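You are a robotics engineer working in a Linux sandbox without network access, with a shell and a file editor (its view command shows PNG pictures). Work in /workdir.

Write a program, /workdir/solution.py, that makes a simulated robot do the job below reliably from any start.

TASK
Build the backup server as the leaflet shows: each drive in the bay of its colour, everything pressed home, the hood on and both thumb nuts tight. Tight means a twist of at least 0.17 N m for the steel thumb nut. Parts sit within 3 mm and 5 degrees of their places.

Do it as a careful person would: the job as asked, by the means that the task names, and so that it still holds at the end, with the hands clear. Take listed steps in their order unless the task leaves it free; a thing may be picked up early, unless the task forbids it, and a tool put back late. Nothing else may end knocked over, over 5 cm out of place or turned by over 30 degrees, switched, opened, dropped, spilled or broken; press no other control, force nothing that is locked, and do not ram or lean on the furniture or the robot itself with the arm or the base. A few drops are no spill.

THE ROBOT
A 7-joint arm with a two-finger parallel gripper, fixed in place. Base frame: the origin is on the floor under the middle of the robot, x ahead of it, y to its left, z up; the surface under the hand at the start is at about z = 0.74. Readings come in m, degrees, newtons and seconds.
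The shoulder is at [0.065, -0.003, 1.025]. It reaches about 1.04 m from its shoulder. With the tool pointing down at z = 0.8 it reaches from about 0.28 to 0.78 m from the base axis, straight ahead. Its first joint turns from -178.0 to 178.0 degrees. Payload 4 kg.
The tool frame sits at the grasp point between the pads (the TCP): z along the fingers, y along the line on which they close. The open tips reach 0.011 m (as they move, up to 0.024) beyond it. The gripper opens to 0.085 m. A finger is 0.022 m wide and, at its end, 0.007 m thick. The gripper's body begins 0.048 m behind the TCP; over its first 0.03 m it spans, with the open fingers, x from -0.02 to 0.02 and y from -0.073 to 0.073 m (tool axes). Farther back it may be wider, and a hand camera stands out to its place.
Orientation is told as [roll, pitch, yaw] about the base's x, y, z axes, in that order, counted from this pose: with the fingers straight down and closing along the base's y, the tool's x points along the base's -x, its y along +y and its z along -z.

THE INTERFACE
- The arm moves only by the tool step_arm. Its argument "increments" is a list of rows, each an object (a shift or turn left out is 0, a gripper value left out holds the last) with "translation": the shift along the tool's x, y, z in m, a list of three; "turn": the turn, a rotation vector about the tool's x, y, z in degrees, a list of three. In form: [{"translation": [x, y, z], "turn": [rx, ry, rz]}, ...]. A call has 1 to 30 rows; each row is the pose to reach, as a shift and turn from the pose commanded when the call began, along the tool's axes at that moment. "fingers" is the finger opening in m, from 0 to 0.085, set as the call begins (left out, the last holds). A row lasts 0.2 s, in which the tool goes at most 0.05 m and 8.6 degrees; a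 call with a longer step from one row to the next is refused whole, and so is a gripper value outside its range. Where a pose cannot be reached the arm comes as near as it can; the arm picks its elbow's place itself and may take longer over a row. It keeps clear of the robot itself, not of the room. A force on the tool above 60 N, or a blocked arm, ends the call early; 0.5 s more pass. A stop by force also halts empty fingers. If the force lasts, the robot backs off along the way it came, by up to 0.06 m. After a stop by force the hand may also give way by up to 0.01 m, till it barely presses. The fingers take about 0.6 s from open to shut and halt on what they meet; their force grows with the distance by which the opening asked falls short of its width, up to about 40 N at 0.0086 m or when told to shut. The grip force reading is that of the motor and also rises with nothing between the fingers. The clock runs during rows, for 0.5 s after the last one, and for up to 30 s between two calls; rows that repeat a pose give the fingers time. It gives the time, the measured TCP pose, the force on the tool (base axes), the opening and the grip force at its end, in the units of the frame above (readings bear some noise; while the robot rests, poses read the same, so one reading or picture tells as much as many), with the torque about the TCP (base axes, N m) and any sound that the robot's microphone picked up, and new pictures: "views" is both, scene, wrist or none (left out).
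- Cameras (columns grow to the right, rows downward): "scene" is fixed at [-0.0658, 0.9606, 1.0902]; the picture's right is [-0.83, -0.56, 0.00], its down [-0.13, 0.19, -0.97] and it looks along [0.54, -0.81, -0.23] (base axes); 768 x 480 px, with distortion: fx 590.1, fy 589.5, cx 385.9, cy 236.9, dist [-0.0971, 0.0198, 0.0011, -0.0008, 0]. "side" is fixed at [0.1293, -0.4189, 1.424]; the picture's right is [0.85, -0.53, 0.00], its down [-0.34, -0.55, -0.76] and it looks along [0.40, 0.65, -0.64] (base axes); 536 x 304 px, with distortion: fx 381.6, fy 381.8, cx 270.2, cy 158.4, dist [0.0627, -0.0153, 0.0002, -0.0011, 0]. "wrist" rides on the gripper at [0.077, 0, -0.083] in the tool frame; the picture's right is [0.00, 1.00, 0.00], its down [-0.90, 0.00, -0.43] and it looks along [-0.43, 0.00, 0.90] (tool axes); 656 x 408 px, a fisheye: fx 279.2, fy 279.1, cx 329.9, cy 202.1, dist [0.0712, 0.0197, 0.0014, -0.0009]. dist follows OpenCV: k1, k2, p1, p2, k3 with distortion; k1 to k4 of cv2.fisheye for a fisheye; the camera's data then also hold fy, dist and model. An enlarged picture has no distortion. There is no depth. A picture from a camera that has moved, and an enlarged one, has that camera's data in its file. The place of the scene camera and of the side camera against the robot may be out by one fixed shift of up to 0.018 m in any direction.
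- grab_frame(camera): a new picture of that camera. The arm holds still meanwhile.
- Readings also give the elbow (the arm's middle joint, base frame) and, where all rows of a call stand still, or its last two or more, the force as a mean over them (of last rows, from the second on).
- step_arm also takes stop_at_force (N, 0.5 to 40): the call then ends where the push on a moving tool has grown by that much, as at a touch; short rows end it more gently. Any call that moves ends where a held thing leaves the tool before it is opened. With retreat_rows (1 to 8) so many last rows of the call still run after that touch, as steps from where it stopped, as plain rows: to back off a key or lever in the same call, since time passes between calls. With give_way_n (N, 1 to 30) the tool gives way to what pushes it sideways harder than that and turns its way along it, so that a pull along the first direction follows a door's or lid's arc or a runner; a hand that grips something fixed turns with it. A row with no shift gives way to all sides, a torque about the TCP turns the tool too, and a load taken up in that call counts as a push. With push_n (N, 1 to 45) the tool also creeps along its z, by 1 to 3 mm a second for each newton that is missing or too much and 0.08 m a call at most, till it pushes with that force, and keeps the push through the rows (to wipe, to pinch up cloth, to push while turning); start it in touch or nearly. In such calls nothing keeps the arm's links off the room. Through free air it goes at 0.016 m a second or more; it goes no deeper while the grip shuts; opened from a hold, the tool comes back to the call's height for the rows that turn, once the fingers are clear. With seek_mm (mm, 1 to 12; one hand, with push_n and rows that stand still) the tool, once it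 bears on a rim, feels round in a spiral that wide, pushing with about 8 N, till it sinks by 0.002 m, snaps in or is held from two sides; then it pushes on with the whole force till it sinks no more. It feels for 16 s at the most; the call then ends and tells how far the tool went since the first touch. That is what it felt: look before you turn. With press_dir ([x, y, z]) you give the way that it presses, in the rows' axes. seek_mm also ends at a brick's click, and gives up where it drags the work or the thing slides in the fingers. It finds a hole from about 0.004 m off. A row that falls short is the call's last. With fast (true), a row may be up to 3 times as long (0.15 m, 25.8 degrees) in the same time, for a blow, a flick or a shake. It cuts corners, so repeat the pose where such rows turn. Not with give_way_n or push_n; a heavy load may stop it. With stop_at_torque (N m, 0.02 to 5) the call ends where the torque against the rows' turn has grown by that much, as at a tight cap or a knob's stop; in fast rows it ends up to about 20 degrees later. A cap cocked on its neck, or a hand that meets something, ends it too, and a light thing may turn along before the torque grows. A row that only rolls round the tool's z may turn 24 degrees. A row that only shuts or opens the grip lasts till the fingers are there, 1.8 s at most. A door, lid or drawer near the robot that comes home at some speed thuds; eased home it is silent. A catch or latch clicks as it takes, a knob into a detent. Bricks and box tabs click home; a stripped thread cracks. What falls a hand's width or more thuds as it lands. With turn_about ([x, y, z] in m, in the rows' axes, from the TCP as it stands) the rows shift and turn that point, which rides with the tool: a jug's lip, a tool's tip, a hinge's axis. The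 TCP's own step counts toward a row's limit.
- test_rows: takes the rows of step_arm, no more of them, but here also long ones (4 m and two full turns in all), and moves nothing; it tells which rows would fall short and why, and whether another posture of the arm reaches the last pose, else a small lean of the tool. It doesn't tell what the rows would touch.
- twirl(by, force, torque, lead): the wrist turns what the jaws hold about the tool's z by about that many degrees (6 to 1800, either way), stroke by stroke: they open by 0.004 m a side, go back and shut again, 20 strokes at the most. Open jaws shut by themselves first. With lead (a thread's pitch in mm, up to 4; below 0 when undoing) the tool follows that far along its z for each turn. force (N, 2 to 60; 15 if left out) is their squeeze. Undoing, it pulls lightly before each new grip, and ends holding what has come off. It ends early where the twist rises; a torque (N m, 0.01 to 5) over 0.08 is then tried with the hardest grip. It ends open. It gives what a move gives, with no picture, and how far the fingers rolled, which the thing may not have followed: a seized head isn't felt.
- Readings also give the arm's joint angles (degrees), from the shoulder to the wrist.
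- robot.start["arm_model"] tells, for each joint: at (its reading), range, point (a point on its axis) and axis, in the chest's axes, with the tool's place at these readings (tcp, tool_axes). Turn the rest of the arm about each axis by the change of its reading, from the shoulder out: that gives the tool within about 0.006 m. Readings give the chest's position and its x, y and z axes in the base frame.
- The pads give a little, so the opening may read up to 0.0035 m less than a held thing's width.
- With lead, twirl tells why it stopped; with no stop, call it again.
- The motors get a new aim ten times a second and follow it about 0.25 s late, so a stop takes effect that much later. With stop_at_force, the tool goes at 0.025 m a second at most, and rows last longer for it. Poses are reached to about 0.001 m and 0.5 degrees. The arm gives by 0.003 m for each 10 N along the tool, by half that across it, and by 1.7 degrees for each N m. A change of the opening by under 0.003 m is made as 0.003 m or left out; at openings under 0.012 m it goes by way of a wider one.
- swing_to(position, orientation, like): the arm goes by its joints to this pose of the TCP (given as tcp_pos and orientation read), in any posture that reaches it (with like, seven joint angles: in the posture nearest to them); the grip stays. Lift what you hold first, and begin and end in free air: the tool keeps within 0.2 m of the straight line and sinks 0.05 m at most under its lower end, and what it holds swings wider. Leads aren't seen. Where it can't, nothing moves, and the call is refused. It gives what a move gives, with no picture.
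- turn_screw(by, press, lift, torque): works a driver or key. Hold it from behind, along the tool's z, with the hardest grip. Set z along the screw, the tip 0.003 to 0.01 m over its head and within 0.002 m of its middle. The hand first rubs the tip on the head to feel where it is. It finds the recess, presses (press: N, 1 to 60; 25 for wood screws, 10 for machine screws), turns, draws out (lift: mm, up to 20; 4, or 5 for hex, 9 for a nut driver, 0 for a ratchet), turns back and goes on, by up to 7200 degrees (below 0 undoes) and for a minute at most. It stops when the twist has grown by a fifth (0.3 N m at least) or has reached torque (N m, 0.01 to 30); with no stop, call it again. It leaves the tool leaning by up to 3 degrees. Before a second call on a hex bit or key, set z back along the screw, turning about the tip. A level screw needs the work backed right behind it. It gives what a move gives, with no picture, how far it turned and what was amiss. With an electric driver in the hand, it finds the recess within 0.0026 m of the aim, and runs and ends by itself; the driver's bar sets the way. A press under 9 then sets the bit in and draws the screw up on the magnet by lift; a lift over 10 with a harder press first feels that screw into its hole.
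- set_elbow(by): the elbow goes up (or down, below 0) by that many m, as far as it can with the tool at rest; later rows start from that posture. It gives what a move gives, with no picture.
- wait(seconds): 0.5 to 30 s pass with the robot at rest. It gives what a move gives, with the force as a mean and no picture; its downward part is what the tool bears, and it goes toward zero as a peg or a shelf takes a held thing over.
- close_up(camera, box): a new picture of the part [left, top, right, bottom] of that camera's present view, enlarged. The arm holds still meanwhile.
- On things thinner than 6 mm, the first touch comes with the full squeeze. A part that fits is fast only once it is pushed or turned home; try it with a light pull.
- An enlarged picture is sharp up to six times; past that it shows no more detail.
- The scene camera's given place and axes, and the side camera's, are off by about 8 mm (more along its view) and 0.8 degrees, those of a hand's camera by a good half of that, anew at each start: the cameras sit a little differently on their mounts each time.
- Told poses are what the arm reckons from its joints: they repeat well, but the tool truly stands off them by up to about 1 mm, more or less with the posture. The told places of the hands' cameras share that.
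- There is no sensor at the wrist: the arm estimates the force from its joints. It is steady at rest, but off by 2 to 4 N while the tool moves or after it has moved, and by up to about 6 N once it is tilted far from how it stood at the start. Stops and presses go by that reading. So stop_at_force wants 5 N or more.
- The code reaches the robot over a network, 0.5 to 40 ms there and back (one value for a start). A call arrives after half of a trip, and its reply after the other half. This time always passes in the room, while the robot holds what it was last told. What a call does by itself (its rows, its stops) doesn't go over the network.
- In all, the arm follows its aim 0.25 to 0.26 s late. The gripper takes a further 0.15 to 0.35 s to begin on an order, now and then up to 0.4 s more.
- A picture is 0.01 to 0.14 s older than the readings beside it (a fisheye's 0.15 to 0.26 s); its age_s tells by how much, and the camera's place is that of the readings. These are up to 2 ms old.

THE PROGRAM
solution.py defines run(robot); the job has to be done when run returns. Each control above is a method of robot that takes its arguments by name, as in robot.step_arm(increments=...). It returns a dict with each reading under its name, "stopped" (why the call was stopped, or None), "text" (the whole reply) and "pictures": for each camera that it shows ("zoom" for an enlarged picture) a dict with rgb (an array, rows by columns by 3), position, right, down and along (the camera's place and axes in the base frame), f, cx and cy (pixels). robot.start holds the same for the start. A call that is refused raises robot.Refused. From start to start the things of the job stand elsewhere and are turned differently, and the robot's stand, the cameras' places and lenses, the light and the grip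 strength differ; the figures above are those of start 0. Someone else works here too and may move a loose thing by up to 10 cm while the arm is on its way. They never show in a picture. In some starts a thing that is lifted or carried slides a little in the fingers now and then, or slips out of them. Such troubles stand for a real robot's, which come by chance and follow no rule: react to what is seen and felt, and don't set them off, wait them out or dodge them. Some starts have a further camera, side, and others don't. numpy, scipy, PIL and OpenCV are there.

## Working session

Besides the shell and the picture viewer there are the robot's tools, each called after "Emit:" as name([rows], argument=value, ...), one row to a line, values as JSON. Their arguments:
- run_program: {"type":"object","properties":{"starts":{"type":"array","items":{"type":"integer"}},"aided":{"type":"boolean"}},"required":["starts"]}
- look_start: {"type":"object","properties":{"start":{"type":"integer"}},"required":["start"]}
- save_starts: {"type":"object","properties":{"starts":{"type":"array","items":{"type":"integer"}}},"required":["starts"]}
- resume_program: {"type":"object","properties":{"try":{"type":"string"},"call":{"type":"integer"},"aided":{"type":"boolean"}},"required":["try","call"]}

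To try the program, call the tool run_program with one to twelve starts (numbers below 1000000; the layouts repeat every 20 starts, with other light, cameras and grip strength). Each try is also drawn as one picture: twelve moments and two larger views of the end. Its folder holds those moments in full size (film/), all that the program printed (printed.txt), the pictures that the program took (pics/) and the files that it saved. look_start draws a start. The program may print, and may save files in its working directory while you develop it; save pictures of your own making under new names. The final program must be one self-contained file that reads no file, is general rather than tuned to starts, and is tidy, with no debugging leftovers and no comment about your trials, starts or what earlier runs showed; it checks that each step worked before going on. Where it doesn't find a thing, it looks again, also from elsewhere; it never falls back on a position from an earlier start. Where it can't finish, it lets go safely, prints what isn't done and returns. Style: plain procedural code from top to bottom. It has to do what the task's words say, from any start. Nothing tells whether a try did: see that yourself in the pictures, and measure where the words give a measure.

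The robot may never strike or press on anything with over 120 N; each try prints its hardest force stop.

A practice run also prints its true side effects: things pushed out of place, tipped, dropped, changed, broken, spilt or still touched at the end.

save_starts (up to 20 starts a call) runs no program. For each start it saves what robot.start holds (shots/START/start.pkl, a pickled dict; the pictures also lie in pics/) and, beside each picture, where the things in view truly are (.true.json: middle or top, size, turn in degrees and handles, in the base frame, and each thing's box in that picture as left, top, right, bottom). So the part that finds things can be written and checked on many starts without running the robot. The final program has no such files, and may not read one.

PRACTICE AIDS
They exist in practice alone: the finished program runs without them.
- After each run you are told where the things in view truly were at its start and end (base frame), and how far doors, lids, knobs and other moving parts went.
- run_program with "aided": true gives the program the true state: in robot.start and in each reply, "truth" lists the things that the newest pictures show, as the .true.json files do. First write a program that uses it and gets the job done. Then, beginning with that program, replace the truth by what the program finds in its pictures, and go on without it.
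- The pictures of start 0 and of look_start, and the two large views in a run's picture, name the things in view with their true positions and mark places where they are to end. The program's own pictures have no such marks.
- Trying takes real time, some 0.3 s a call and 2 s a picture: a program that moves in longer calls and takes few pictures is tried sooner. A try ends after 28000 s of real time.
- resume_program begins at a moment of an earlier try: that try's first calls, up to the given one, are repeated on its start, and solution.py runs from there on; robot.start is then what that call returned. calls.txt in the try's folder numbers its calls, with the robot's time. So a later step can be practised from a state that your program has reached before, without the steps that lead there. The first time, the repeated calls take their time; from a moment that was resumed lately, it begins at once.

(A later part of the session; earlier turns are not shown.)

```bash
cd /workdir; cat src/e_parts.py src/f_find.py
```

```text
# ---------------------------------------------------------------- finding the parts

def ring(radius, height, count=12):
    angles = np.arange(count) * 2 * np.pi / count
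    return np.column_stack([radius * np.cos(angles), radius * np.sin(angles), np.full(count, height)])


def nut_edges():
    """A twelve-sided head with a hole, on a collar that the head covers from above."""
    sides = ring(1, 0) @ turn(UP * 15).T
    edges = []
    for radius, height, face, sag in ((12, 7.5, UP, 0), (12, -3.5, -UP, 0), (6.7, -7.5, -UP, 1.3)):
        edges += outline(ring(radius, height), [(face, unit(side - sag * UP)) for side in sides])
    for height, face in ((7.5, UP), (-7.5, -UP)):
        edges += outline(ring(3.2, height, 8), [(face, face)] * 8)
    return edges


def model_of(kind):
    """A part's edges, and spots on it that bear its colour."""
    size = np.array(KINDS[kind]['size'], float)
    blunt = KINDS[kind].get('blunt', 0)
    edges = box_edges(np.zeros(3), size - blunt)
    spots = np.array(box_edges(np.zeros(3), np.maximum(size - 4, 0.5)))[:, :2].mean(1)
    if kind == 'nut':
        edges, spots = nut_edges(), ring(7.5, 7.5) * MM
    elif kind == 'stick':
        plug = [edge for edge in box_edges(UP * -18, np.array([4.5, 12, 8])) if edge[2][2] + edge[3][2] < 1]
        edges = box_edges(UP * 6, size - UP * 12 - blunt) + [(a, b, unit(m - 0.3 * UP), unit(n - 0.3 * UP)) for a, b, m, n in plug]
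        spots = np.array(box_edges(UP * 6, size - UP * 12 - 4))[:, :2].mean(1)
    elif kind == 'sink':
        fins = np.linspace(-19.4, 19.4, 9)
        edges = [edge for edge in edges if edge[0][2] + edge[1][2] < 0.031 and abs(edge[0][1]) > 0.0199]
        for y, side in itertools.product(fins, (-1, 1)):
            edges += edge_pieces((-20, y + 0.6 * side, 16), (20, y + 0.6 * side, 16), UP, UP, 21)
            edges += edge_pieces((20 * side, y - 0.7, 16), (20 * side, y + 0.7, 16), UP, UP)
        spots = np.array([(x, y, 16) for x in (-18, 0, 18) for y in fins]) * MM
    elif kind == 'fan holder':
        edges = rim_edges(0, 0, 70, 30, 5, 12) + rim_edges(0, 0, 64, 24, 5, 12)
        spots = np.array(rim_edges(0, 0, 67, 27, 5, 8))[:, :2].mean(1)
    return np.array(edges), spots


def board_colour(views):
    grid = np.stack(np.meshgrid(np.linspace(-0.15, 0.15, 20), np.linspace(-0.4, 0.4, 50), [0]), -1).reshape(1, -1, 3)
    colours = []
    for view in views:
        pixels = project(view, carry(world['board'], grid))
        colours += list(sample(view['rgb'], pixels)[sample(open_sight(view), pixels) > 0.99])
    return np.median(colours, axis=0)


def likeness(view, colour):
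    """From 0 to 1, how much each pixel is of that colour and of no other."""
    def shares():
        ratio = np.log((cv2.GaussianBlur(view['rgb'].astype(np.float32), (0, 0), 0.8) + 4) / (world['board_colour'] + 4))
        shade = np.dstack([ratio[..., 0] - ratio[..., 1], ratio[..., 2] - ratio[..., 1], 0.25 * ratio.mean(2)]).astype(np.float32)
        gaps = np.array([((shade - np.float32([r, b, 0.25 * light])) ** 2).sum(2) for _, r, b, light in SHADES])
        weights = np.exp((gaps.min(0) - gaps) / 0.02)
        return (255 * weights / weights.sum(0)).astype(np.uint8)

    def make():
        chosen = cached(view, 'shares', shares)[[name == colour for name, *_ in SHADES]]
        return chosen.sum(0, dtype=np.float32) / 255 * open_sight(view)
    return cached(view, colour, make)


def colour_scores(views, frames, spots, colour, cover):
    """For each of many poses, the share of the part's spots at which the views show its colour."""
    total, number = np.zeros((2, len(frames)))
    for view in views:
        shown = spots[~hidden(eye_of(view)[:3, 3], carry(frames[0], spots), cover)]
        if len(shown):
            pixels = project(view, shown @ frames[:, :3, :3].transpose(0, 2, 1) + frames[:, None, :3, 3])
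            total += sample(likeness(view, colour), pixels).sum(1)
            number += sample(open_sight(view), pixels).sum(1)
    return total / (number + 0.2 * len(spots))


def showing(views, point):
    """The views that have the point in them."""
    return [view for view in views if sample(open_sight(view), project(view, point)[None, None])[0, 0] > 0.5]


def known_boxes(without=()):
    """What may cover a part from sight."""
    return base_boxes() + holder_boxes() + loose_boxes(without, opaque=True)


def on_board(point, border=0.0):
    return (np.abs(carry(inverse(world['board']), point)[..., :2]) < np.multiply(BOARD_SIZE[:2], MM / 2) + border).all(-1)


def ground_under(point):
    """Height of the table, the board or the server at that place."""
    on_server = (np.abs(carry(inverse(world['base']), point)[..., :2]) < (0.074, 0.119)).all(-1)
    server = HOOD_TOP if world['parts']['hood']['home'] else FLOOR
    return world['board'][2, 3] + (server * on_server - BOARD_SIZE[2] * ~on_board(point)) * MM


def blobs(views, colour, height, width, without, count):
    """Places at that height over or near the board where the views agree on a patch of the colour.

    With no colour, on a patch that is unlike its surroundings. What known things cover does not count."""
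    cover = base_boxes() + leaflet_boxes() + loose_boxes(without, opaque=True) + holder_boxes() * (colour in (None, 'wood'))
    cell, shape = 0.002, (290, 560)
    corner = world['board'] @ pose((-0.29, -0.52, height))
    coarse = np.stack(np.meshgrid(np.arange(0.5, shape[0], 2), np.arange(0.5, shape[1], 2), [0]), -1).reshape(-1, 3) * cell
    total, number = np.zeros((2, shape[1], shape[0]), np.float32)
    for view in views:
        eye = eye_of(view)[:3, 3]
        covered = np.concatenate([hidden(eye, eye + 1.6 * (carry(corner, rows) - eye), cover) for rows in np.array_split(coarse, 20)])
        free = cv2.erode(cv2.resize(1 - covered.reshape(shape[1] // 2, -1).astype(np.float32), shape), np.ones((3, 3)))
        free *= top_view(view, open_sight(view), corner, shape, cell)
        if colour:
            patch = top_view(view, cv2.blur(likeness(view, colour), (3, 3)), corner, shape, cell)
        else:
            laid_out = top_view(view, np.log(cv2.blur(view['rgb'].astype(np.float32), (3, 3)) + 8), corner, shape, cell)
            contrasts = [np.abs(laid_out - np.roll(laid_out, int(side * width / cell), axis)).max(2) for side in (-1.2, 1.2) for axis in (0, 1)]
            patch = np.clip(np.min(contrasts, axis=0) / 0.25, 0, 1)
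        total += np.sqrt(np.maximum(patch, 0)) * free
        number += free
    evidence = cv2.GaussianBlur((total / (number + 0.5)) ** 3, (0, 0), width / cell / 3)
    evidence = evidence - cv2.GaussianBlur(evidence, (0, 0), width / cell / 1.5)
    border = -0.025 if colour == 'wood' else 0.03 * world['surveys']
    evidence *= cv2.resize(on_board(carry(corner, coarse), border).reshape(shape[1] // 2, -1).astype(np.float32), shape)
    rows, columns = np.nonzero((evidence == cv2.dilate(evidence, np.ones((9, 9)))) & (evidence > 0.1 * evidence.max()))
    best = np.argsort(-evidence[rows, columns])[:count]
    return [carry(corner, (columns[k] * cell, rows[k] * cell, 0)) for k in best]


def symmetries(kind):
    """The turns that leave a part's outline as it is."""
    if kind == 'nut':
        return turn(np.outer(np.arange(0, 360, 30), UP))
    return turn([(0, 0, 0), (0, 0, 180), (180, 0, 0), (0, 180, 0)][:2 if kind in ('stick', 'sink', 'hood') else 4])


def nearest_twin(kind, frame, other):
    """The pose with the same outline as `frame` that is turned least from the other."""
    twins = frame[:3, :3] @ symmetries(kind)
    return pose(frame[:3, 3], twins[np.argmax((twins * other[:3, :3]).sum((1, 2)))])


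def best_distinct(kind, frames, scores, count):
    chosen, left = [], frames[np.argsort(-scores)[:8000]]
    while len(left) and len(chosen) < count:
        chosen.append(left[0])
        alike = np.einsum('sij,nij->ns', left[0][:3, :3] @ symmetries(kind), left[:, :3, :3]).max(1) > 2.85
        left = left[~alike | (np.linalg.norm(left[:, :3, 3] - left[0][:3, 3], axis=1) > 4 * MM)]
    return np.array(chosen)


def guesses(kind, place, span, upright):
    """Poses to try near a place: standing on the ground, or else lying and leaning in any way."""
    chance = np.random.default_rng(1)
    count = 6000 if upright else 50000
    frames = np.tile(np.eye(4), (count, 1, 1))
    axes = turn(np.outer(chance.uniform(0, 360, count), UP))
    lift = np.zeros(count)
    if not upright:
        faces = turn([(0, 0, 0), (90, 0, 0), (-90, 0, 0), (0, 90, 0), (0, -90, 0), (180, 0, 0)])
        leaning = chance.random(count) < 0.6
        axes = turn(chance.normal(size=(count, 3)) * np.outer(leaning, [1, 1, 0]) * (45 if kind == 'nut' else 25)) @ axes @ faces[chance.integers(0, 6, count)]
        lift = leaning * chance.exponential(0.0015 if kind == 'nut' else 0.01, count)
    frames[:, :3, :3] = axes
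    frames[:, :3, 3] = place + chance.normal(size=(count, 3)) * span
    rests = np.max([np.abs(axes[:, 2]) @ half - axes[:, 2] @ box[:3, 3] for box, half in part_boxes(kind, np.eye(4))], axis=0)
    if kind == 'nut':
        rests = np.max(-axes[:, 2] @ np.concatenate([ring(12, 7.5), ring(12, -3.5), ring(6.7, -7.5)]).T, axis=1) * MM
    frames[:, 2, 3] = ground_under(frames[:, :3, 3]) + rests + lift + chance.normal(size=count) * MM
    return frames


def match(views, kind, colour, frames, leeway, cover, count=2, blurs=(2 * MM, MM)):
    """The poses that the search reaches from the best few of these frames, with their scores, the best first."""
    edges, spots = model_of(kind)
    chance = np.random.default_rng(2)

    def coloured(trial):
        return 0.4 * colour_scores(views, trial, spots, colour, cover) if colour else 0

    def rate(trial, blur):
        scores = []
        for some in np.array_split(trial, len(trial) // 2000 + 1):
            total, number = sum(np.array(edge_scores(view, some, edges, blur)) for view in views)
            scores.append(coloured(some) + total / np.sqrt((number + 3) * (number.mean() + 3)))
        return np.concatenate(scores)
    if len(frames) > count:
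        frames = best_distinct(kind, frames, rate(frames, blurs[0]), len(frames) // 150)
        for stride, blur in zip((1, 0.8, 0.6, 0.4), np.repeat(blurs[:2], 2)):
            steps = many_poses(np.vstack([np.zeros(6), chance.normal(size=(29, 6))]) * leeway * stride)
            trial = frames[:, None] @ steps
            scores = rate(trial.reshape(-1, 4, 4), blur).reshape(len(frames), -1)
            frames = trial[np.arange(len(frames)), scores.argmax(1)]
        frames = best_distinct(kind, frames, scores.max(1), count)
    return sorted((search(views, edges, start, leeway, cover, blurs, coloured, 200) for start in frames), key=lambda fit: -fit[1])


def hunt(views, kind, colour, without):
    """Where a part may stand upright in views of the whole board: poses with their scores, the best first."""
    size, cover = size_of(kind), known_boxes(without)
    found = []
    for place in blobs(views, colour, standing_height(kind) + size[2] / 2, max(size[:2]), without, 8):
        near = showing(views, place)
        if len(near) >= 2:
            found.append(match(near, kind, colour, guesses(kind, place, 0.003 + max(size[:2]) / 8, True), leeways(2, 1, 0.5, 4), cover)[0])
    found.sort(key=lambda fit: -fit[1])
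    return [fit for k, fit in enumerate(found) if all(apart(fit[0], other)[0] > 0.012 for other, _ in found[:k])]


def taken(name, frames):
    """Which of these poses belong to another part of the same kind."""
    kind = world['parts'][name]['kind']
    places = [part['pose'][:3, 3] for other, part in world['parts'].items() if other != name and part['kind'] == kind and part['pose'] is not None]
    return (np.linalg.norm(frames[:, None, :3, 3] - np.reshape(places, (-1, 3)), axis=2) < 0.018).any(1)


def can_rest(name, frame):
    """Whether a part can stay at that pose: in touch with something, and not sunk into the table or the server."""
    solids = part_boxes(world['parts'][name]['kind'], frame)
    return (clearance(solids, obstacles([name])) < 5 * MM and lowest_point(solids) > TABLE_Z - 7 * MM
            and clearance(solids[:1], base_boxes()[:2] + leaflet_boxes()) > -6 * MM)


def closest_fit(views, name, frames, leeway, count=1, lying=False):
    """The best fit that close views give from these frames: its pose and, from 0 to 1, how sure it is."""
    part, cover = world['parts'][name], known_boxes([name])
    kind, colour = part['kind'], part['colour']
    edges, spots = model_of(kind)
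    if len(frames) > 1:
        frames = frames[~taken(name, frames)]
    fits = []
    for frame, _ in match(views, kind, None if lying and colour == 'steel' else colour, frames, leeway, cover, count, (1.5 * MM, 0.8 * MM, 0.4 * MM)):
        frame, share = fit_edges(views, edges, frame, leeway, cover)
        painted = colour == 'steel' or colour_scores(views, frame[None], spots, colour, cover)[0] > 0.25
        fits.append((frame, painted * can_rest(name, frame) * (share + 1.5 * balance(views, frame, edges, cover)) / 2))
    return max(fits, key=lambda fit: fit[1])


def balance(views, frame, edges, cover):
    """How well a model's edges show, giving those along each of its three axes nearly the same say."""
    sums = np.zeros((3, 2))
    for view in views:
        shown = edges[in_sight(view, frame, edges, cover)]
        along = np.abs(shown[:, 1] - shown[:, 0]).argmax(1)
        for axis in set(along):
            sums[axis] += np.ravel(edge_scores(view, frame[None], shown[along == axis], 0.4 * MM))
    say = np.minimum(sums[:, 1], 4)
    return say @ (sums[:, 0] / (sums[:, 1] + 1e-6)) / max(say.sum(), 6)


def recognise(views, name, place):
    """The pose of a part that stands, leans or lies near a place, and how sure it is."""
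    kind = world['parts'][name]['kind']
    span = 0.003 + max(size_of(kind)) / 12
    upright, sureness = closest_fit(views, name, guesses(kind, place, 2 * span, True), leeways(2, 1.2, 0.3, 5), 3)
    fits = [(upright, sureness + (0.04 if kind == 'nut' else 0.1))]
    if kind == 'nut' or sureness < SURE:
        fits.append(closest_fit(views, name, upright[None], leeways(2.5, 2.5, 7, 6)))
    for wider in (1, 2.5):
        if max(fit[1] for fit in fits) < SURE:
            fits.append(closest_fit(views, name, guesses(kind, place, wider * span, False), leeways(2, 2, 7, 7), 5, lying=True))
    frame, sureness = max(fits, key=lambda fit: fit[1])
    sunk = ground_under(frame[:3, 3]) + standing_height(kind) - frame[2, 3]
    return (shifted(levelled(frame), UP * sunk) if frame is upright and abs(sunk) < 2.5 * MM else frame), sureness


# ---------------------------------------------------------------- keeping track of the parts

def remember(name, frame):
    """Stores a part's pose, and the holder that it stands in if it hasn't been handled yet."""
    part = world['parts'][name]
    kind = part['kind']
    part['pose'] = nearest_twin(kind, frame, world['base'] if part['pose'] is None else part['pose'])
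    if 'holder' in KINDS[kind] and kind != 'fan' and not part['handled'] and angle(part['pose'][:3, 2], UP) < 5:
        note_stand(kind, levelled(part['pose']))


def note_stand(kind, frame):
    world['stands'] = [stand for stand in world['stands'] if apart(stand[1], frame)[0] > 0.015] + [(kind, frame)]


def take_stock():
    """Surveys the board, from new sides each time, and finds the parts that stand on it. Returns the views."""
    world['surveys'] += 1
    views = []
    for k, y in enumerate(np.linspace(0.43, -0.43, 9 + world['surveys'] // 3 % 3)):
        slant = 0.1 + 0.17 * (-1) ** (k + world['surveys'] + 1), -0.3 * y
        views += look(carry(world['board'], (-0.075, y, 0)), 0.3, slant, 0.42, 180)
    world['board_colour'] = board_colour(views)
    loose = [name for kind in ('drive', 'stick', 'hood', 'memory', 'filter', 'sink', 'fan', 'nut')
             for name, part in world['parts'].items() if part['kind'] == kind and not part['home']]
    for name in loose:
        part = world['parts'][name]
        fits = [frame for frame, score in hunt(views, part['kind'], part['colour'], [name]) if score > 0.6 and not taken(name, frame[None])[0]]
        if fits:
            remember(name, fits[0])
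        else:
            part['pose'] = None
    if all(kind != 'fan' for kind, _ in world['stands']):
        fits = [frame for frame, score in hunt(views, 'fan holder', 'wood', ['fan']) if score > 0.5 and on_board(frame[:3, 3], -0.02)]
        if fits:
            note_stand('fan', shifted(levelled(fits[0]), UP * (standing_height('fan') - standing_height('fan holder'))))
    return views


def look_round(name, frame, radius):
    """Two close views of a part, from new sides on which little is in the way."""
    part = world['parts'][name]
    points = carry(frame, model_of(part['kind'])[0][:, 0])
    slants = ring(0.36, 1, 8) @ turn(UP * 17 * part['looks']).T
    part['looks'] += 1
    merit = np.array([np.mean(~hidden(frame[:3, 3] + 0.26 * slant, points, known_boxes([name]))) for slant in slants])
    first = np.argmax(merit - 0.1 * slants[:, 0])
    second = np.argmax(merit + np.linalg.norm(slants - slants[first], axis=1))
    return [view for k in (first, second) for view in look(frame[:3, 3], radius, slants[k, :2], 0.25)]


def inspect(name, frame):
    """Looks closely at a place; returns the part's pose there, or None. A doubtful fit has to come again from other sides."""
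    kind, before = world['parts'][name]['kind'], None
    for _ in range(3):
        views = look_round(name, frame, 0.04 + max(size_of(kind)) / 2)
        frame, sureness = recognise(views, name, frame[:3, 3]) if len(views) == 2 else (frame, 0)
        if sureness < DOUBTFUL:
            return None
        gap, twist = apart(nearest_twin(kind, frame, before), before) if before is not None else (np.inf, np.inf)
        if sureness > SURE or gap < 3 * MM and twist < 8:
            return frame
        before = frame
    return None


def survey_for(name):
    """Places where a new survey shows the part standing, or a patch like it."""
    part = world['parts'][name]
    views = take_stock()
    size, colour = size_of(part['kind']), None if part['colour'] == 'steel' else part['colour']
    patches = blobs(views, colour, min(size) / 2, np.median(size), [name], 4)
    return [part['pose']] + [pose(place) for place in patches]


def locate(name):
    """Finds a part in close views: where it was last seen, else wherever new surveys show something like it."""
    part = world['parts'][name]
    last = part['pose']
    for attempt in range(4):
        for lead in survey_for(name) + [last] if attempt else [last]:
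            frame = None if lead is None else inspect(name, lead)
            if frame is not None:
                remember(name, frame)
                return True
    part['pose'] = None
    return False
```

```bash
cd /workdir; cat src/g_plan.py src/h_job.py src/y_shim.py
```

```text
# ---------------------------------------------------------------- choosing grasps

def pad_area(kind, tool, width):
    """How many square millimetres of a pad bear on the part; the tool is given in the part's frame."""
    pad = np.stack(np.meshgrid(np.arange(-10.5, 11), [0], -np.arange(0.5, 30)), -1).reshape(-1, 3) * MM + UP * tip_reach(width)
    return np.sum((np.abs(carry(tool, pad)) < size_of(kind) / 2).all(1))


def grips(kind, frame):
    """Ways to hold a part that stands or lies at that pose: (cost, the tool in the part's frame, width)."""
    size, depth = size_of(kind), KINDS[kind]['depth'] * MM
    leans = (0, 7, -7, 15, -15, 22, -22, 30, -30, 38, -38, 45, -45, 52, -52, 60, -60, 75, -75, 90, -90, 105, -105, 135, -135, 180)
    along_and_round = [(0, 0), (0, 90), (0, -90)]
    if kind == 'hood':
        along_and_round = [(offset, 0) for offset in (0, 0.01, -0.01, 0.02, -0.02)] + [(0, roll) for roll in (15, -15, 25, -25, 38, -38)]
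    for yaw, lean, (offset, roll) in itertools.product(range(0, 360, 15 if kind == 'nut' else 90), leans, along_and_round):
        axes = tool_axes(yaw) @ turn([roll, 0, 0]) @ turn([0, lean, 0])
        slope = angle(frame[:3, :3] @ axes[:, 2], -UP)
        width = size[0] - 0.6 * MM if kind == 'nut' and not roll else np.abs(axes[:, 1]) @ size
        if slope > 62 or width > 0.076 or abs(roll) == 90 and abs(lean) > (0 if kind == 'nut' else 38):
            continue
        for short in (0, 0.2, 0.4):
            if axes[2, 2] < -0.45:
                tips = UP * (size[2] / 2 - (0.6 - short) * depth) + axes[:, 2] * 0.4 * depth + (0, offset, 0)
            else:
                thickness = np.min(size / (np.abs(axes[:, 2]) + 1e-6))
                tips = axes[:, 2] * (min(thickness, depth) * (1 - short) - thickness / 2)
            tool = pose(tips - axes[:, 2] * tip_reach(width), axes)
            over = lowest_point(hand_boxes(frame @ tool, width)[:4]) - ground_under(frame[:3, 3])
            tool = shifted(tool, frame[2, :3] * max(1.2 * MM - over, 0))
            area = pad_area(kind, tool, width)
            if area >= 6:
                across = 0.3 if kind == 'sink' and yaw % 180 else 20 * (width - min(size[:2])) * (kind != 'nut')
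                yield slope / 40 + 60 * abs(offset) + abs(roll) / 10 * (kind == 'hood') + 2 * short + across + 30 / area, tool, width


def room_for(name, frame, grip, fixed, gaps):
    """How far to open the fingers beyond the part to come down on it at that pose, and what that costs; or None."""
    _, grasp, width = grip
    tool, body = frame @ grasp, part_boxes(world['parts'][name]['kind'], frame)
    joints = joints_for(tool)
    if joints is None or joints_for(shifted(tool, UP * 0.045)) is None:
        return None
    options = []
    for gap in gaps:
        hand = hand_boxes(tool, width + 2 * gap) + hand_boxes(tool, width)[:4]
        room = min(clearance(hand, fixed + body[1:], way_out(tool) * 0.12), clearance(hand[4:-4], body[:1]))
        if room > 0.5 * MM:
            options.append((max(4 - room / MM, 0) / 3 + (gaps[0] - gap) * 60 + max(abs(joints[6]) - 90, 0) / 300, width + 2 * gap))
        if room > 4 * MM:
            break
    return min(options, default=None)


def takeable(name, frame):
    """The grips with which the hand can take the part at that pose: (cost, grip, opening), the simplest first."""
    part, fixed = world['parts'][name], obstacles([name])
    options = []
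    for grip in grips(part['kind'], frame):
        room = room_for(name, frame, grip, fixed, [gap * MM for gap in (7, 4.5, 2.5)])
        if room:
            tool = frame @ grip[1]
            refusals = sum(abs(tool[:3, 1] @ other[:3, 1]) > 0.8 and apart(tool, other)[0] < 0.02 for other in part['refused'])
            options.append((grip[0] + room[0] + 2 * refusals, grip, room[1]))
    return sorted(options, key=lambda option: option[0])


def entry_height(name):
    """How far over its seat a part is when it meets its slot or stud."""
    if name == 'hood':
        return STUD_TOP * MM - HOOD_SEAT * MM + standing_height('hood')
    return (STUD_TOP + 7.5 - NUT_SEAT if name in STUDS else SLOTS[name][4] - FLOOR) * MM


def hover_over(name, goal, held, seated):
    """The tool's pose with the part just over its goal."""
    return within_reach(shifted(goal, UP * (0.013 + (entry_height(name) if seated else 0.018))) @ inverse(held))


def best_move(name, frame, options, place, seated=False):
    """The simplest of these grips that takes the part from that pose to the place: (grip, opening, its turn there); or None."""
    kind, fixed = world['parts'][name]['kind'], obstacles([name])
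    moves = []
    for (cost, grip, opening), (k, twist) in itertools.product(options, enumerate(symmetries(kind))):
        goal = place @ pose(axes=twist)
        slope = angle((goal @ grip[1])[:3, 2], -UP)
        upset = kind in ('memory', 'stick', 'filter', 'drive') and k > 0 and frame[2, 2] > 0.8
        askew = abs(grip[1][2, 1]) > 0.01
        if slope < 63 and not (seated and askew):
            moves.append((cost + 3 * upset + slope / 80 + apart(goal, frame)[1] / 600, grip, opening, twist))
    best, least, dead_ends = None, np.inf, 0
    for cost, grip, opening, twist in sorted(moves, key=lambda move: move[0]):
        if cost >= least or dead_ends > 8:
            break
        goal, held = place @ pose(axes=twist), inverse(grip[1])
        room = room_for(name, goal, grip, fixed, [3 * MM, 2 * MM])
        height = entry_height(name) + 0.015 if seated else 0
        if room and cost + room[0] < least and joints_for(shifted(goal @ grip[1], UP * height)) is not None:
            if route(shifted(frame @ grip[1], UP * 0.03), hover_over(name, goal, held, seated), (name, held, grip[2])):
                best, least = (grip, opening, twist), cost + room[0]
            else:
                dead_ends += 1
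    return best


def resting_places(name, frame):
    """Places to put a part down for a new grip: empty holders, then free spots, upright and as it lies now."""
    kind = world['parts'][name]['kind']
    others = loose_boxes([name])
    for stand_kind, stand in sorted(world['stands'], key=lambda stand: apart(stand[1], frame)[0]):
        if stand_kind == kind and clearance(part_boxes(kind, stand), others) > 3 * MM:
            yield stand
    tilt = pose(axes=frame[:3, :3] if frame[2, 2] < 0.8 else np.eye(3))
    face = np.abs(tilt[2, :3]).argmax()
    flat = turn(unit(np.cross(tilt[:3, face] * tilt[2, face], UP)) * angle(tilt[:3, face] * tilt[2, face], UP)) @ tilt[:3, :3]
    spots = [carry(world['board'], (x, y, 0)) for x in np.arange(-0.11, 0.1, 0.025) for y in np.arange(-0.36, 0.37, 0.025)]
    spots.sort(key=lambda spot: np.linalg.norm(spot - frame[:3, 3]) + np.linalg.norm(spot - world['base'][:3, 3]))
    fixed = obstacles([name])[2:]
    for axes in [np.eye(3)] * (kind in ('sink', 'fan', 'hood', 'nut')) + [flat] * int(frame[2, 2] < 0.8):
        used = []
        for spot, yaw in itertools.product(spots, range(0, 360, 45)):
            place = pose(spot, turn(UP * yaw) @ axes)
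            place = shifted(place, UP * (spot[2] - lowest_point(part_boxes(kind, place))))
            fresh = all(yaw != other[1] or np.linalg.norm(spot - other[0]) > 0.06 for other in used)
            if fresh and len(used) < 40 and clearance(part_boxes(kind, place), fixed) > (0.012 if kind == 'hood' else 0.03):
                used.append((spot, yaw))
                yield place


def plan_move(name, frame, detours=2):
    """A grip and a goal for the part at that pose: its seat (None), or else a place from which it gets there."""
    options = takeable(name, frame)
    move = best_move(name, frame, options, seat_of(name), seated=True)
    if move or not detours or not options:
        return move and (*move, None)
    for place in resting_places(name, frame):
        if detours < 2 and place[2, 2] < 0.8:
            break
        move = best_move(name, frame, options, place)
        if move and plan_move(name, place @ pose(axes=move[2]), int(place[2, 2] < 0.8)):
            return (*move, place)
    return None


# ---------------------------------------------------------------- picking and placing

def top_of(name):
    part = world['parts'][name]
    return part['pose'][2, 3] + np.abs(part['pose'][2, :3]) @ size_of(part['kind']) / 2


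def holding(width):
    return max(width - 5 * MM, 1.5 * MM) < world['reading']['grip_width'] < width + 3 * MM


def let_go():
    """Opens the fingers just clear of whatever is between them and leaves upward."""
    set_fingers(world['reading']['grip_width'] + 6 * MM)
    rise(0.04, way_out(world['tool']), stop_at_force=12)


def still_there(name):
    """A last look from just over a part; less will do where a new search has found it at the same place."""
    part = world['parts'][name]
    view = snapshot(part['pose'][:3, 3], 0.025 + max(size_of(part['kind'])) / 2)
    edges, cover = model_of(part['kind'])[0], known_boxes([name])
    found, share = fit_edges([view], edges, part['pose'], np.array([0.7 * MM] * 3 + [0.4] * 3), cover, (1.2 * MM, 0.7 * MM))
    again = np.linalg.norm(part['pose'][:3, 3] - part['checked']) < 3 * MM
    part['checked'] = part['pose'][:3, 3]
    return (share + 1.5 * balance([view], found, edges, cover)) / 2 > (0.3 if again else DOUBTFUL)


def pick_up(name, grip, opening):
    """Takes the part and lifts it a little; returns the load, or None with the hand clear."""
    part = world['parts'][name]
    _, grasp, width = grip
    tool = part['pose'] @ grasp
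    way = way_out(tool)
    height = np.clip(top_of(name) + 0.022 - lowest_point(hand_boxes(tool, opening)), 0.03, 0.06)
    set_fingers(opening)
    if travel(within_reach(shifted(tool, way * height))):
        rise(0.03)
        part['pose'] = None
        return None
    if not still_there(name):
        return None
    if slide(shifted(tool, way * (height - 0.012))) or slide(tool, stop_at_force=9) and apart(world['tool'], tool)[0] > 2.5 * MM:
        part['refused'].append(tool)
        rise(0.05, way)
        return None
    set_fingers(0)
    part['handled'] = True
    held = pose((inverse(world['tool']) @ part['pose'])[:3, 3] * [1, 0, 1], inverse(grasp)[:3, :3])
    if not holding(width) or rise(0.03, stop_at_force=20) or not holding(width):
        let_go()
        return None
    return name, held, width


def set_down(load, goal):
    """Carries the load to a resting place and lowers it till it bears; False if it didn't get there."""
    name, held, width = load
    hover = hover_over(name, goal, held, False)
    travel(hover, load)
    if apart(world['tool'], hover)[0] > 0.025 or not holding(width):
        return False
    slide(shifted(goal, -UP * MM) @ inverse(held), stride=0.004, stop_at_force=6)
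    return holding(width)


def bring_over_seat(load, twist):
    """Carries the load to just over its seat and looks where the base now stands; False if it didn't get there."""
    name, held, width = load
    for _ in range(3):
        goal = seat_of(name) @ pose(axes=twist)
        hover = hover_over(name, goal, held, True)
        stop = travel(hover, load)
        if stop == 'no way there' or not holding(width):
            return False
        if stop:
            rise(0.015, stop_at_force=15)
        if apart(world['tool'], hover)[0] > 0.04:
            continue
        view = snapshot(carry(world['base'], (0, 0, 0.05)), 0.13) if name == 'hood' else snapshot(goal[:3, 3] + UP * 0.02, 0.09)
        follow_base([view], loose_boxes([name], opaque=True) + part_boxes(world['parts'][name]['kind'], world['tool'] @ held)[:3])
        if np.linalg.norm((seat_of(name) - goal)[:3, 3]) < 5 * MM:
            return holding(width)
    return False


def insert(load, twist):
    """Lowers the load into its slot or onto its studs, feels for the way in where it catches, and presses it home.

    False if it stays on the rim or leaves the hand."""
    name, held, width = load
    part = world['parts'][name]
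    goal = seat_of(name) @ pose(axes=twist)
    rim = (STUD_TOP - HOOD_TOP + 3) * MM if name == 'hood' else entry_height(name)

    def on_rim():
        return (world['tool'] @ held)[2, 3] - goal[2, 3] > rim - 3 * MM
    for spiral in (4, 9):
        snaps = world['snaps']
        if not slide(shifted(goal, UP * (entry_height(name) + 5 * MM)) @ inverse(held), stop_at_force=12):
            slide(goal @ inverse(held), stride=0.004, stop_at_force=7)
        if holding(width) and (on_rim() or name in STUDS):
            press(8, seek_mm=spiral)
        if holding(width) and name not in STUDS:
            press(40, give_way_n=2)
        if not holding(width):
            return False
        press(2, rows=6, give_way_n=2)
        part.update(fast=world['snaps'] > snaps, presses=0)
        if part['fast'] or not on_rim():
            return True
        rise(0.012, stop_at_force=15)
    return False


def move_part(name):
    """Takes a part from where it is to its seat, or to a place for a better grip; puts it back if it can't."""
    part = world['parts'][name]
    origin = part['pose']
    move = plan_move(name, origin)
    if move is None:
        part['pose'] = None
        return
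    grip, opening, twist, place = move
    load = pick_up(name, grip, opening)
    if load is None:
        return
    placed = bring_over_seat(load, twist) and insert(load, twist) if place is None else set_down(load, place @ pose(axes=twist))
    if not placed and holding(load[2]) and not set_down(load, origin) and holding(load[2]):
        rise(TABLE_Z - lowest_point(moving_boxes(world['tool'], load, slid=False)), stop_at_force=6)
    end = world['tool'] @ load[1]
    if holding(load[2]):
        part['pose'] = end
    elif np.linalg.norm((end - origin)[:2, 3]) > 0.07:
        part['pose'] = shifted(end, UP * (ground_under(end[:3, 3]) + standing_height(part['kind']) - end[2, 3]))
    let_go()


# ---------------------------------------------------------------- making parts fast

def check_seat(name):
    """Looks at the base and at a part that should be in its seat; False if the part isn't seen there."""
    part = world['parts'][name]
    if part['pose'] is None or np.linalg.norm((part['pose'] - seat_of(name))[:2, 3]) > 0.012:
        return False
    views = look_round(name, seat_of(name), 0.1)
    base = follow_base(views, loose_boxes(opaque=True)) if len(views) == 2 else None
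    if base is None:
        return False
    seen = base @ inverse(world['base'])
    guess = shifted(seen @ seat_of(name), UP * 2 * MM)
    found, sureness = closest_fit(views, name, guess[None], leeways(1, 3, 1.5, 8 if name in STUDS else 1))
    if sureness > DOUBTFUL:
        part['pose'] = nearest_twin(part['kind'], inverse(seen) @ found, seat_of(name))
    return sureness > DOUBTFUL and height_in_seat(name) is not None


def height_in_seat(name):
    """How high a part stands over its seat; None if it is not in its slot or on its stud."""
    part, seat = world['parts'][name], seat_of(name)
    offset = (part['pose'] - seat)[:3, 3]
    askew = apart(nearest_twin(part['kind'], part['pose'], seat), seat)[1] > 4.5
    if name in STUDS:
        askew = angle(part['pose'][:3, 2], UP) > 10
    return None if askew or np.hypot(*offset[:2]) > 2.8 * MM or not -3 * MM < offset[2] < max(entry_height(name), 0.015) else offset[2]


def press_on_top(name):
    """Presses a part home with the tips of the shut fingers."""
    part = world['parts'][name]
    top, fixed = np.append(part['pose'][:2, 3], top_of(name)), obstacles([name])
    yaw = tilt_and_yaw(part['pose'][:3, :3])[1]
    for lean, spin in itertools.product((0, 10, -10, 20, -20, 30, -30, 40, -40), (180, 90, 270, 0)):
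        axes = tool_axes(yaw + spin) @ turn([0, lean, 0])
        tool = pose(top - axes[:, 2] * tip_reach(0) + axes[:, 0] * 0.011 * np.sign(np.round(axes[2, 0], 2)), axes)
        hover = shifted(tool, UP * 0.012)
        if joints_for(hover) is not None and clearance(hand_boxes(shifted(tool, -UP * 5 * MM), 0), fixed, UP * 0.1) > 3 * MM:
            set_fingers(0)
            snaps = world['snaps']
            if travel(hover) is None and slide(shifted(tool, -UP * 6 * MM), stride=0.004, stop_at_force=8):
                press(45)
                if KINDS[part['kind']].get('latch') and world['snaps'] == snaps:
                    rise(-4 * MM, hold=3)
                part['fast'] = part['fast'] or world['snaps'] > snaps
                press(2, rows=6)
            rise(0.03)
            return


def tighten(name):
    """Runs a nut down its stud until the twist has risen."""
    part = world['parts'][name]
    spot = np.append(seat_of(name)[:2, 3], top_of(name) - 8 * MM)
    inward = unit(np.cross(UP, spot - world['shoulder']))
    yaw = np.degrees(np.arctan2(*(spot - world['shoulder'])[1::-1])) + 180
    for lean in np.arange(0, 15, 0.5):
        axes = tool_axes(yaw, -inward * lean)
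        tool = pose(spot - axes[:, 2] * tip_reach(0.0235), axes)
        if joints_for(tool) is not None:
            break
    set_fingers(0.036)
    stop = travel(within_reach(shifted(tool, UP * 0.02))) or slide(tool, stop_at_force=9)
    for _ in range(5):
        stop = stop or take_reading(world['robot'].twirl(by=1800, force=15, torque=0.25, lead=1.0))['stopped']
    part['fast'] = bool(stop) and 'torque asked for' in stop
    set_fingers(0.036)
    rise(0.04, stop_at_force=12)


def install(name):
    """Brings a part home, whatever happens to it on the way; False if that can't be done."""
    part = world['parts'][name]
    for _ in range(12):
        if not check_seat(name) and not locate(name):
            return False
        height = height_in_seat(name)
        unproven = not part['fast'] and (name in STUDS or KINDS[part['kind']].get('latch') and part['presses'] < 2)
        if height is None:
            move_part(name)
        elif height < min(2 + part['presses'], 5) * MM and not unproven:
            part.update(home=True, pose=seat_of(name))
            return True
        elif name in STUDS:
            tighten(name)
        else:
            press_on_top(name)
            part['presses'] += 1
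    return False


def run(robot):
    wake_up(robot)
    if not find_base():
        print('Not done: the server base was not found.')
        return
    take_stock()
    for name, _, _ in STEPS:
        if not install(name):
            break
    rise(0.05)
    left = [name for name, part in world['parts'].items() if not part['home']]
    print('Not done: ' + ', '.join(left) + '.' if left else 'The server is built.')


# ---- development shim
import builtins, pickle, time, traceback, sys
_log = open('log.txt', 'a')
_t0 = time.time()
DEV = dict(calls=0, truth={}, views=[], last=None)
np.set_printoptions(suppress=True, linewidth=250, precision=1)
def log(*a):
    builtins.print('[%d %.0fs]' % (DEV['calls'], time.time() - _t0), *a, file=_log, flush=True)
def print(*a):
    log('PRINT', *a); builtins.print(*a)
_KNOWN = ('clock','tcp_pos','orientation','contact_force','torque','grip_width','gripper_force','joint angles','elbow','chest','joints allow','mean force','stopped','stops so')
def _f(T):
    if T is None: return 'None'
    t, y = tilt_and_yaw(T[:3, :3] if T[2, 2] > -.3 else T[:3, :3] @ TOOL_DOWN); return '%s y%.1f t%s' % (T[:3, 3] * 1000, y, t[:2])
class Spy:
    def __init__(self, robot):
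        self._r = robot; self.Refused = robot.Refused; self.start = robot.start
        DEV['truth0'] = robot.start.get('truth')
    def __getattr__(self, name):
        f = getattr(self._r, name)
        def call(**kw):
            r = f(**kw); DEV['calls'] += 1
            if r.get('truth') is not None and (r.get('pictures') or name == 'close_up'): DEV['last'] = r['truth']
            if 'tcp_pos' in r and name != 'close_up':
                o = ' '.join('%s=%s' % (k[:7], round(float(v), 4) if k != 'increments' else len(v)) for k, v in kw.items() if k not in ('like', 'position', 'orientation', 'press_dir', 'views'))
                log('  ', name[:5], o, 't%.0f' % r['clock'], np.array(r['tcp_pos']) * 1000, r['orientation'], 'F', r['contact_force'], 'w%.1f' % (r['grip_width'] * 1000), 'J', np.round(r['joint angles']).astype(int).tolist(),
                    (r['stopped'] or '')[:70], [l[:160] for l in r['text'].split('\n') if l and not l.startswith(_KNOWN)] or '')
            return r
        return call
_snapshot = snapshot
def _state():
    return pickle.loads(pickle.dumps({k: x for k, x in world.items() if k not in ('robot', 'reading', 'lens')}))
def snapshot(*a, **k):
    v = _snapshot(*a, **k)
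    v['call'] = DEV['calls']; v['truth'] = DEV['last']
    fr = sys._getframe(1); tag = []
    while fr and len(tag) < 4:
        tag.append(fr.f_code.co_name); fr = fr.f_back
    DEV['views'].append(dict({k: x for k, x in v.items() if k != 'rgb'}, tag=tag, args=a, state=_state()))
    log('   PIC', len(DEV['views']) - 1, tag[:3])
    return v
_NAMES = {'fan': 'cooling fan', 'filter': 'dust filter', 'hood': 'clear server hood', 'memory': 'memory module', 'sink': 'heat sink', 'stick': 'boot stick', 'nut': 'steel thumb nut'}
def _true(name, T):
    if T is None or not DEV['last']: return ''
    k = 'base' if name == 'base' else world['parts'][name]['kind']
    ts = [t for t in DEV['last'] if t['name'] == _NAMES.get(k, 'server base' if k == 'base' else name.replace(' ', ' disk '))]
    if not ts: return 'TRUE unseen'
    p = carry(T, (0, 0, {'hood': -.0705, 'base': .075}.get(k, 0)))
    t = min(ts, key=lambda t: np.linalg.norm(p - t['centre']))
    return 'ERR %s dyaw %.1f tilt %.0f/%s' % ((p - t['centre']) * 1000, (tilt_and_yaw(T[:3, :3])[1] - t['yaw']) % 180 - 90, angle(T[:3, 2], UP), t['tilt'])
def _wrap(fn, show):
    g = globals()[fn]
    def w(*a, **k):
        t = time.process_time(); r = g(*a, **k)
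        log(fn.upper(), show(a, r), '(%.0fs)' % (time.process_time() - t) if time.process_time() - t > 3 else ''); return r
    globals()[fn] = w
_wrap('recognise', lambda a, r: '%s %.2f %s %s' % (a[1], r[1], _f(r[0]), _true(a[1], r[0])))
_wrap('closest_fit', lambda a, r: ' . %s n%d %.2f %s' % (a[1], len(a[2]), r[1], _true(a[1], r[0])))
_wrap('follow_base', lambda a, r: '%s %s' % (_f(r), _true('base', r)))
_wrap('take_stock', lambda a, r: ' '.join('%s:%s' % (n[:6], None if p['pose'] is None else (p['pose'][:2, 3] * 1000).astype(int)) for n, p in world['parts'].items() if not p['home']) + ' stands %d' % len(world['stands']))
_wrap('find_base', lambda a, r: '%s %s %s' % (r, _f(world['base']), world['mount_error'] * [1e3, 1e3, 1e3, 1, 1, 1]))
_wrap('still_there', lambda a, r: '%s %s %s' % (a[0], r, _true(a[0], world['parts'][a[0]]['pose'])))
_wrap('pick_up', lambda a, r: '%s %s' % (a[0], 'FAILED' if r is None else 'ok'))
_wrap('press_on_top', lambda a, r: a[0])
_wrap('check_seat', lambda a, r: '%s %s %s' % (a[0], r, '' if not r else 'h %.1f %s' % (height_in_seat(a[0]) * 1e3, _true(a[0], world['parts'][a[0]]['pose']))))
_wrap('tighten', lambda a, r: '%s %s' % (a[0], world['parts'][a[0]]['fast']))
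_wrap('bring_over_seat', lambda a, r: '%s %s %s' % (a[0][0], r or 'FAILED', _true(a[0][0], world['tool'] @ a[0][1])))
_wrap('set_down', lambda a, r: '%s %s' % (a[0][0], r or 'FAILED'))
_wrap('insert', lambda a, r: '%s %s fast %s %s' % (a[0][0], r or 'FAILED', world['parts'][a[0][0]]['fast'], (world['tool'] @ a[0][1] - seat_of(a[0][0]))[:3, 3] * 1000))
_plan_move = plan_move
def plan_move(name, frame, detours=2):
    t = time.process_time(); r = _plan_move(name, frame, detours)
    if detours == 2: log('PLAN', name, r and ('cost %.1f' % r[0][0], _f(frame @ r[0][1]), 'w %.0f open %.0f' % (r[0][2] * 1e3, r[1] * 1e3), 'twist %.0f' % np.linalg.norm(turn_vector(r[2])), _f(r[3])), '%.0fs' % (time.process_time() - t))
    return r
_install = install
def install(name):
    log('=== INSTALL', name); DEV.setdefault('marks', {})[name] = (DEV['calls'], _state())
    r = _install(name); log('=== DONE' if r else '=== FAILED', name)
    _save(); return r
def _save(): pickle.dump(dict(views=DEV['views'], truth0=DEV['truth0'], marks=DEV.get('marks')), open('views.pkl', 'wb'))
_run = run
def run(robot):
    try:
        _run(Spy(robot))
    except Exception:
        log(traceback.format_exc()); raise
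    finally:
        _save()
    log('END')
```

```bash
cd /workdir; ls runs | tail -20; cat dev/ed.py; cat dev/sum.py; cat dev/r1.py; grep -h "^\[.*INSERT" runs/02[02]_start*/log.txt | awk '{print $4,$5,$6,$7,$8}' | sed 's/\[.*//' | sort | uniq -c | sort -k2 | head -60
```

```text
018_start21
018_start43
018_start44
019_start0
019_start1
019_start2
019_start3
019_start4
019_start5
020_start11
020_start15
020_start16
020_start19
020_start6
020_start9
021_start9
022_start47
022_start48
022_start52
022_start53
def sub(f,a,b):
    f='/workdir/src/'+f; s=open(f).read(); assert s.count(a)==1,(f,s.count(a),a); open(f,'w').write(s.replace(a,b))
def fn(f,name,new):
    """replace a whole top-level function"""
    import re
    f='/workdir/src/'+f; s=open(f).read()
    m=re.search(r'^def %s\(.*?(?=^\n\n|\Z)'%name,s,re.S|re.M); assert m,name
    open(f,'w').write(s[:m.start()]+new.strip('\n')+'\n'+s[m.end():])
import re,sys,glob
for f in sys.argv[1:]:
    print('##',f)
    for block in open(f+'/log.txt').read().split('=== INSTALL ')[1:]:
        name=block.split('\n')[0]; out=[]
        for l in block.split('\n'):
            m=re.match(r'\[(\d+) \d+s\] (.*)',l)
            if not m: continue
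            c,t=m.groups()
            if t.startswith('=== DROPPED'): out=['DROP@%s %s'%(c,'src' if 'source' in t else 'seat')]
            elif 'left the tool' in t: out.append('SLIP@'+c)
            elif t.startswith('RECOGNISE'):
                s=re.search(r' (\d\.\d\d) ',t).group(1); e=re.search(r'ERR \[(.*?)\].*tilt (\S+)',t)
                d=sum(float(x)**2 for x in e.group(1).split())**.5 if e else -1
                out.append('R%s/%.0f%s'%(s[1:] if s[0]=='0' else '1.',d,'' if not e or e.group(2)=='0/0' or d>8 else '('+e.group(2)+')'))
            elif t.startswith('PLAN'): out.append('noplan' if ' None ' in t[:len(name)+12] else 'P'+re.search(r"'w (\d+)",t).group(1)+('' if "'None')" in t else 'via'))
            elif t.startswith('TAKE_STOCK'): out.append('S')
            elif t.startswith('STILL_THERE') and 'False' in t: out.append('!still')
            elif t.startswith('PICK_UP') and 'FAILED' in t: out.append('!pick@'+c)
            elif t.startswith(('BRING','SET_DOWN')) and 'FAILED' in t: out.append('!'+t[:5].lower()+'@'+c)
            elif t.startswith('INSERT'): out.append('!ins@'+c if 'FAILED' in t else 'I*' if 'fast True' in t else 'I')
            elif t.startswith('PRESS_ON'): out.append('press')
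            elif t.startswith('TIGHTEN'): out.append('T' if 'True' in t else '!T')
            elif t.startswith('CHECK_SEAT') and 'True' in t:
                e=re.search(r'h (\S+) ERR \[(.*?)\].*tilt (\S+)',t)
                if e: out.append('h%s%s'%(e.group(1),'' if sum(float(x)**2 for x in e.group(2).split())<6 and float(e.group(3).split('/')[1])<4 else '[%s|%s]'%(','.join('%.0f'%float(x) for x in e.group(2).split()),e.group(3))))
            elif t.startswith('=== FAILED'): out.append('FAILED@'+c)
            elif 'above 60' in t or 'blocked' in t or re.search(r'force.* \d+ ?N',t): out.append('FORCE@'+c)
        s=' '.join(out)
        if not re.fullmatch(r'R\S+ P\d+ I\*? (h\S+ )?(T )?h-?[01]\.\d',s): print(' ',name[:8]+':',s[:420])
exec(open('/workdir/dev/off.py').read())
def case(run,call):
    V=load(run,False); i=[k for k,v in enumerate(V) if v['call']==call][0]
    views=[pic(V[i-1]),pic(V[i])]; restore(views[1]); return views,V[i]['args'][0]
def sheet(items,f='v/s.png',size=400):
    ims=[cv2.resize(im,(size,size)) for im in items]; n=4
    ims+=[np.zeros_like(ims[0])]*(-len(ims)%n)
    cv2.imwrite(f,np.vstack([np.hstack(ims[k:k+n]) for k in range(0,len(ims),n)]))
def terr(views,name,fr):
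    k=world['parts'][name]['kind']; ts=[t for t in views[1]['truth'] if kind_of(t)==k and (k!='drive' or name.split()[0] in t['name'])]
    if not ts: return 'unseen'
    t=min(ts,key=lambda t:np.linalg.norm(fr[:3,3]-t['centre']))
    return 'err %s tilt %.0f/%s yaw %s'%(np.round((fr[:3,3]-t['centre'])*1000,1),angle(fr[:3,2],UP),t['tilt'],t['yaw'])
if __name__=='__main__':
    ims=[]; out={}
    for a in sys.argv[1:]:
        run,call,name=a.split(':'); views,place=case('runs/'+run,int(call))
        fr,s=recognise(views,name,place); print(a,'%.2f'%s,fmt(inverse(world['base'])@fr),terr(views,name,fr),flush=True)
        out[a]=fr
        ims+=[draw(v,fr,model_of(world['parts'][name]['kind'])[0],known_boxes([name])) for v in views]
    sheet(ims); old=pickle.load(open('v/fits.pkl','rb')) if os.path.exists('v/fits.pkl') else {}; old.update(out); pickle.dump(old,open('v/fits.pkl','wb'))
      1 blue drive True fast False
      4 blue drive True fast True
      7 boot stick True fast True
      7 fan True fast False 
      3 far memory True fast False
      5 far memory True fast True
      3 far nut True fast False
      7 filter True fast False 
      8 green drive True fast True
      5 heat sink True fast True
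      2 hood FAILED fast False 
     11 hood True fast False 
      1 near memory True fast False
      5 near memory True fast True
      4 near nut FAILED fast False
      5 near nut True fast False
      7 orange drive True fast True
      7 red drive True fast True
      7 yellow drive True fast True
```

```bash
cd /workdir; grep -h -B1 "CHECK_SEAT.*True" runs/02[02]_start*/log.txt | grep CLOSEST | sed 's/.*CLOSEST_FIT  \. //' | awk '{k=$1; if ($2!~/^n[0-9]/) k=$2; for(i=1;i<=NF;i++) if ($i~/^n[0-9]/) s=$(i+1); a[k]=a[k]" "s} END{for(k in a) print k":"a[k]}'; grep -h "snap" runs/02[02]_start*/log.txt | grep -o "step_ increme=[0-9]* [a-z_]*=[0-9.]*" | sort | uniq -c
```

```text
fan: 0.82 0.80 0.80 0.73 0.87 0.86 0.87 0.91 0.85
nut: 0.87 0.90 0.92 0.88 0.88 0.86 0.89 0.90 0.93 0.85 0.92 0.87 0.90 0.86 0.93 0.89 0.91 0.84 0.90 0.93
sink: 0.86 0.84 0.84 0.71 0.67 0.85 0.75
drive: 0.81 0.86 0.95 0.96 0.92 0.82 0.84 0.89 0.88 0.81 0.86 0.88 0.94 0.95 0.90 0.80 0.87 0.93 0.88 0.89 0.81 0.81 0.87 0.92 0.94 0.95 0.95 0.75 0.77 0.85 0.96 0.90 0.89 0.85 0.89 0.84 0.92 0.90 0.98 0.96 0.91 0.87 0.81 0.89 0.81 0.94 0.83 0.93 0.92
memory: 0.68 0.88 0.72 0.65 0.62 0.87 0.75 0.87 0.85 0.77 0.93 0.82 0.64 0.86 0.93 0.91 0.65 0.62 0.69 0.91
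hood: 0.87 0.85 0.84 0.85 0.84 0.84 0.86 0.67
filter: 0.82 0.89 0.92 0.86 0.88 0.90 0.58 0.81
stick: 0.86 0.90 0.89 0.89 0.89 0.90 0.74
     55 step_ increme=10 push_n=40.0
      8 step_ increme=10 push_n=45.0
```

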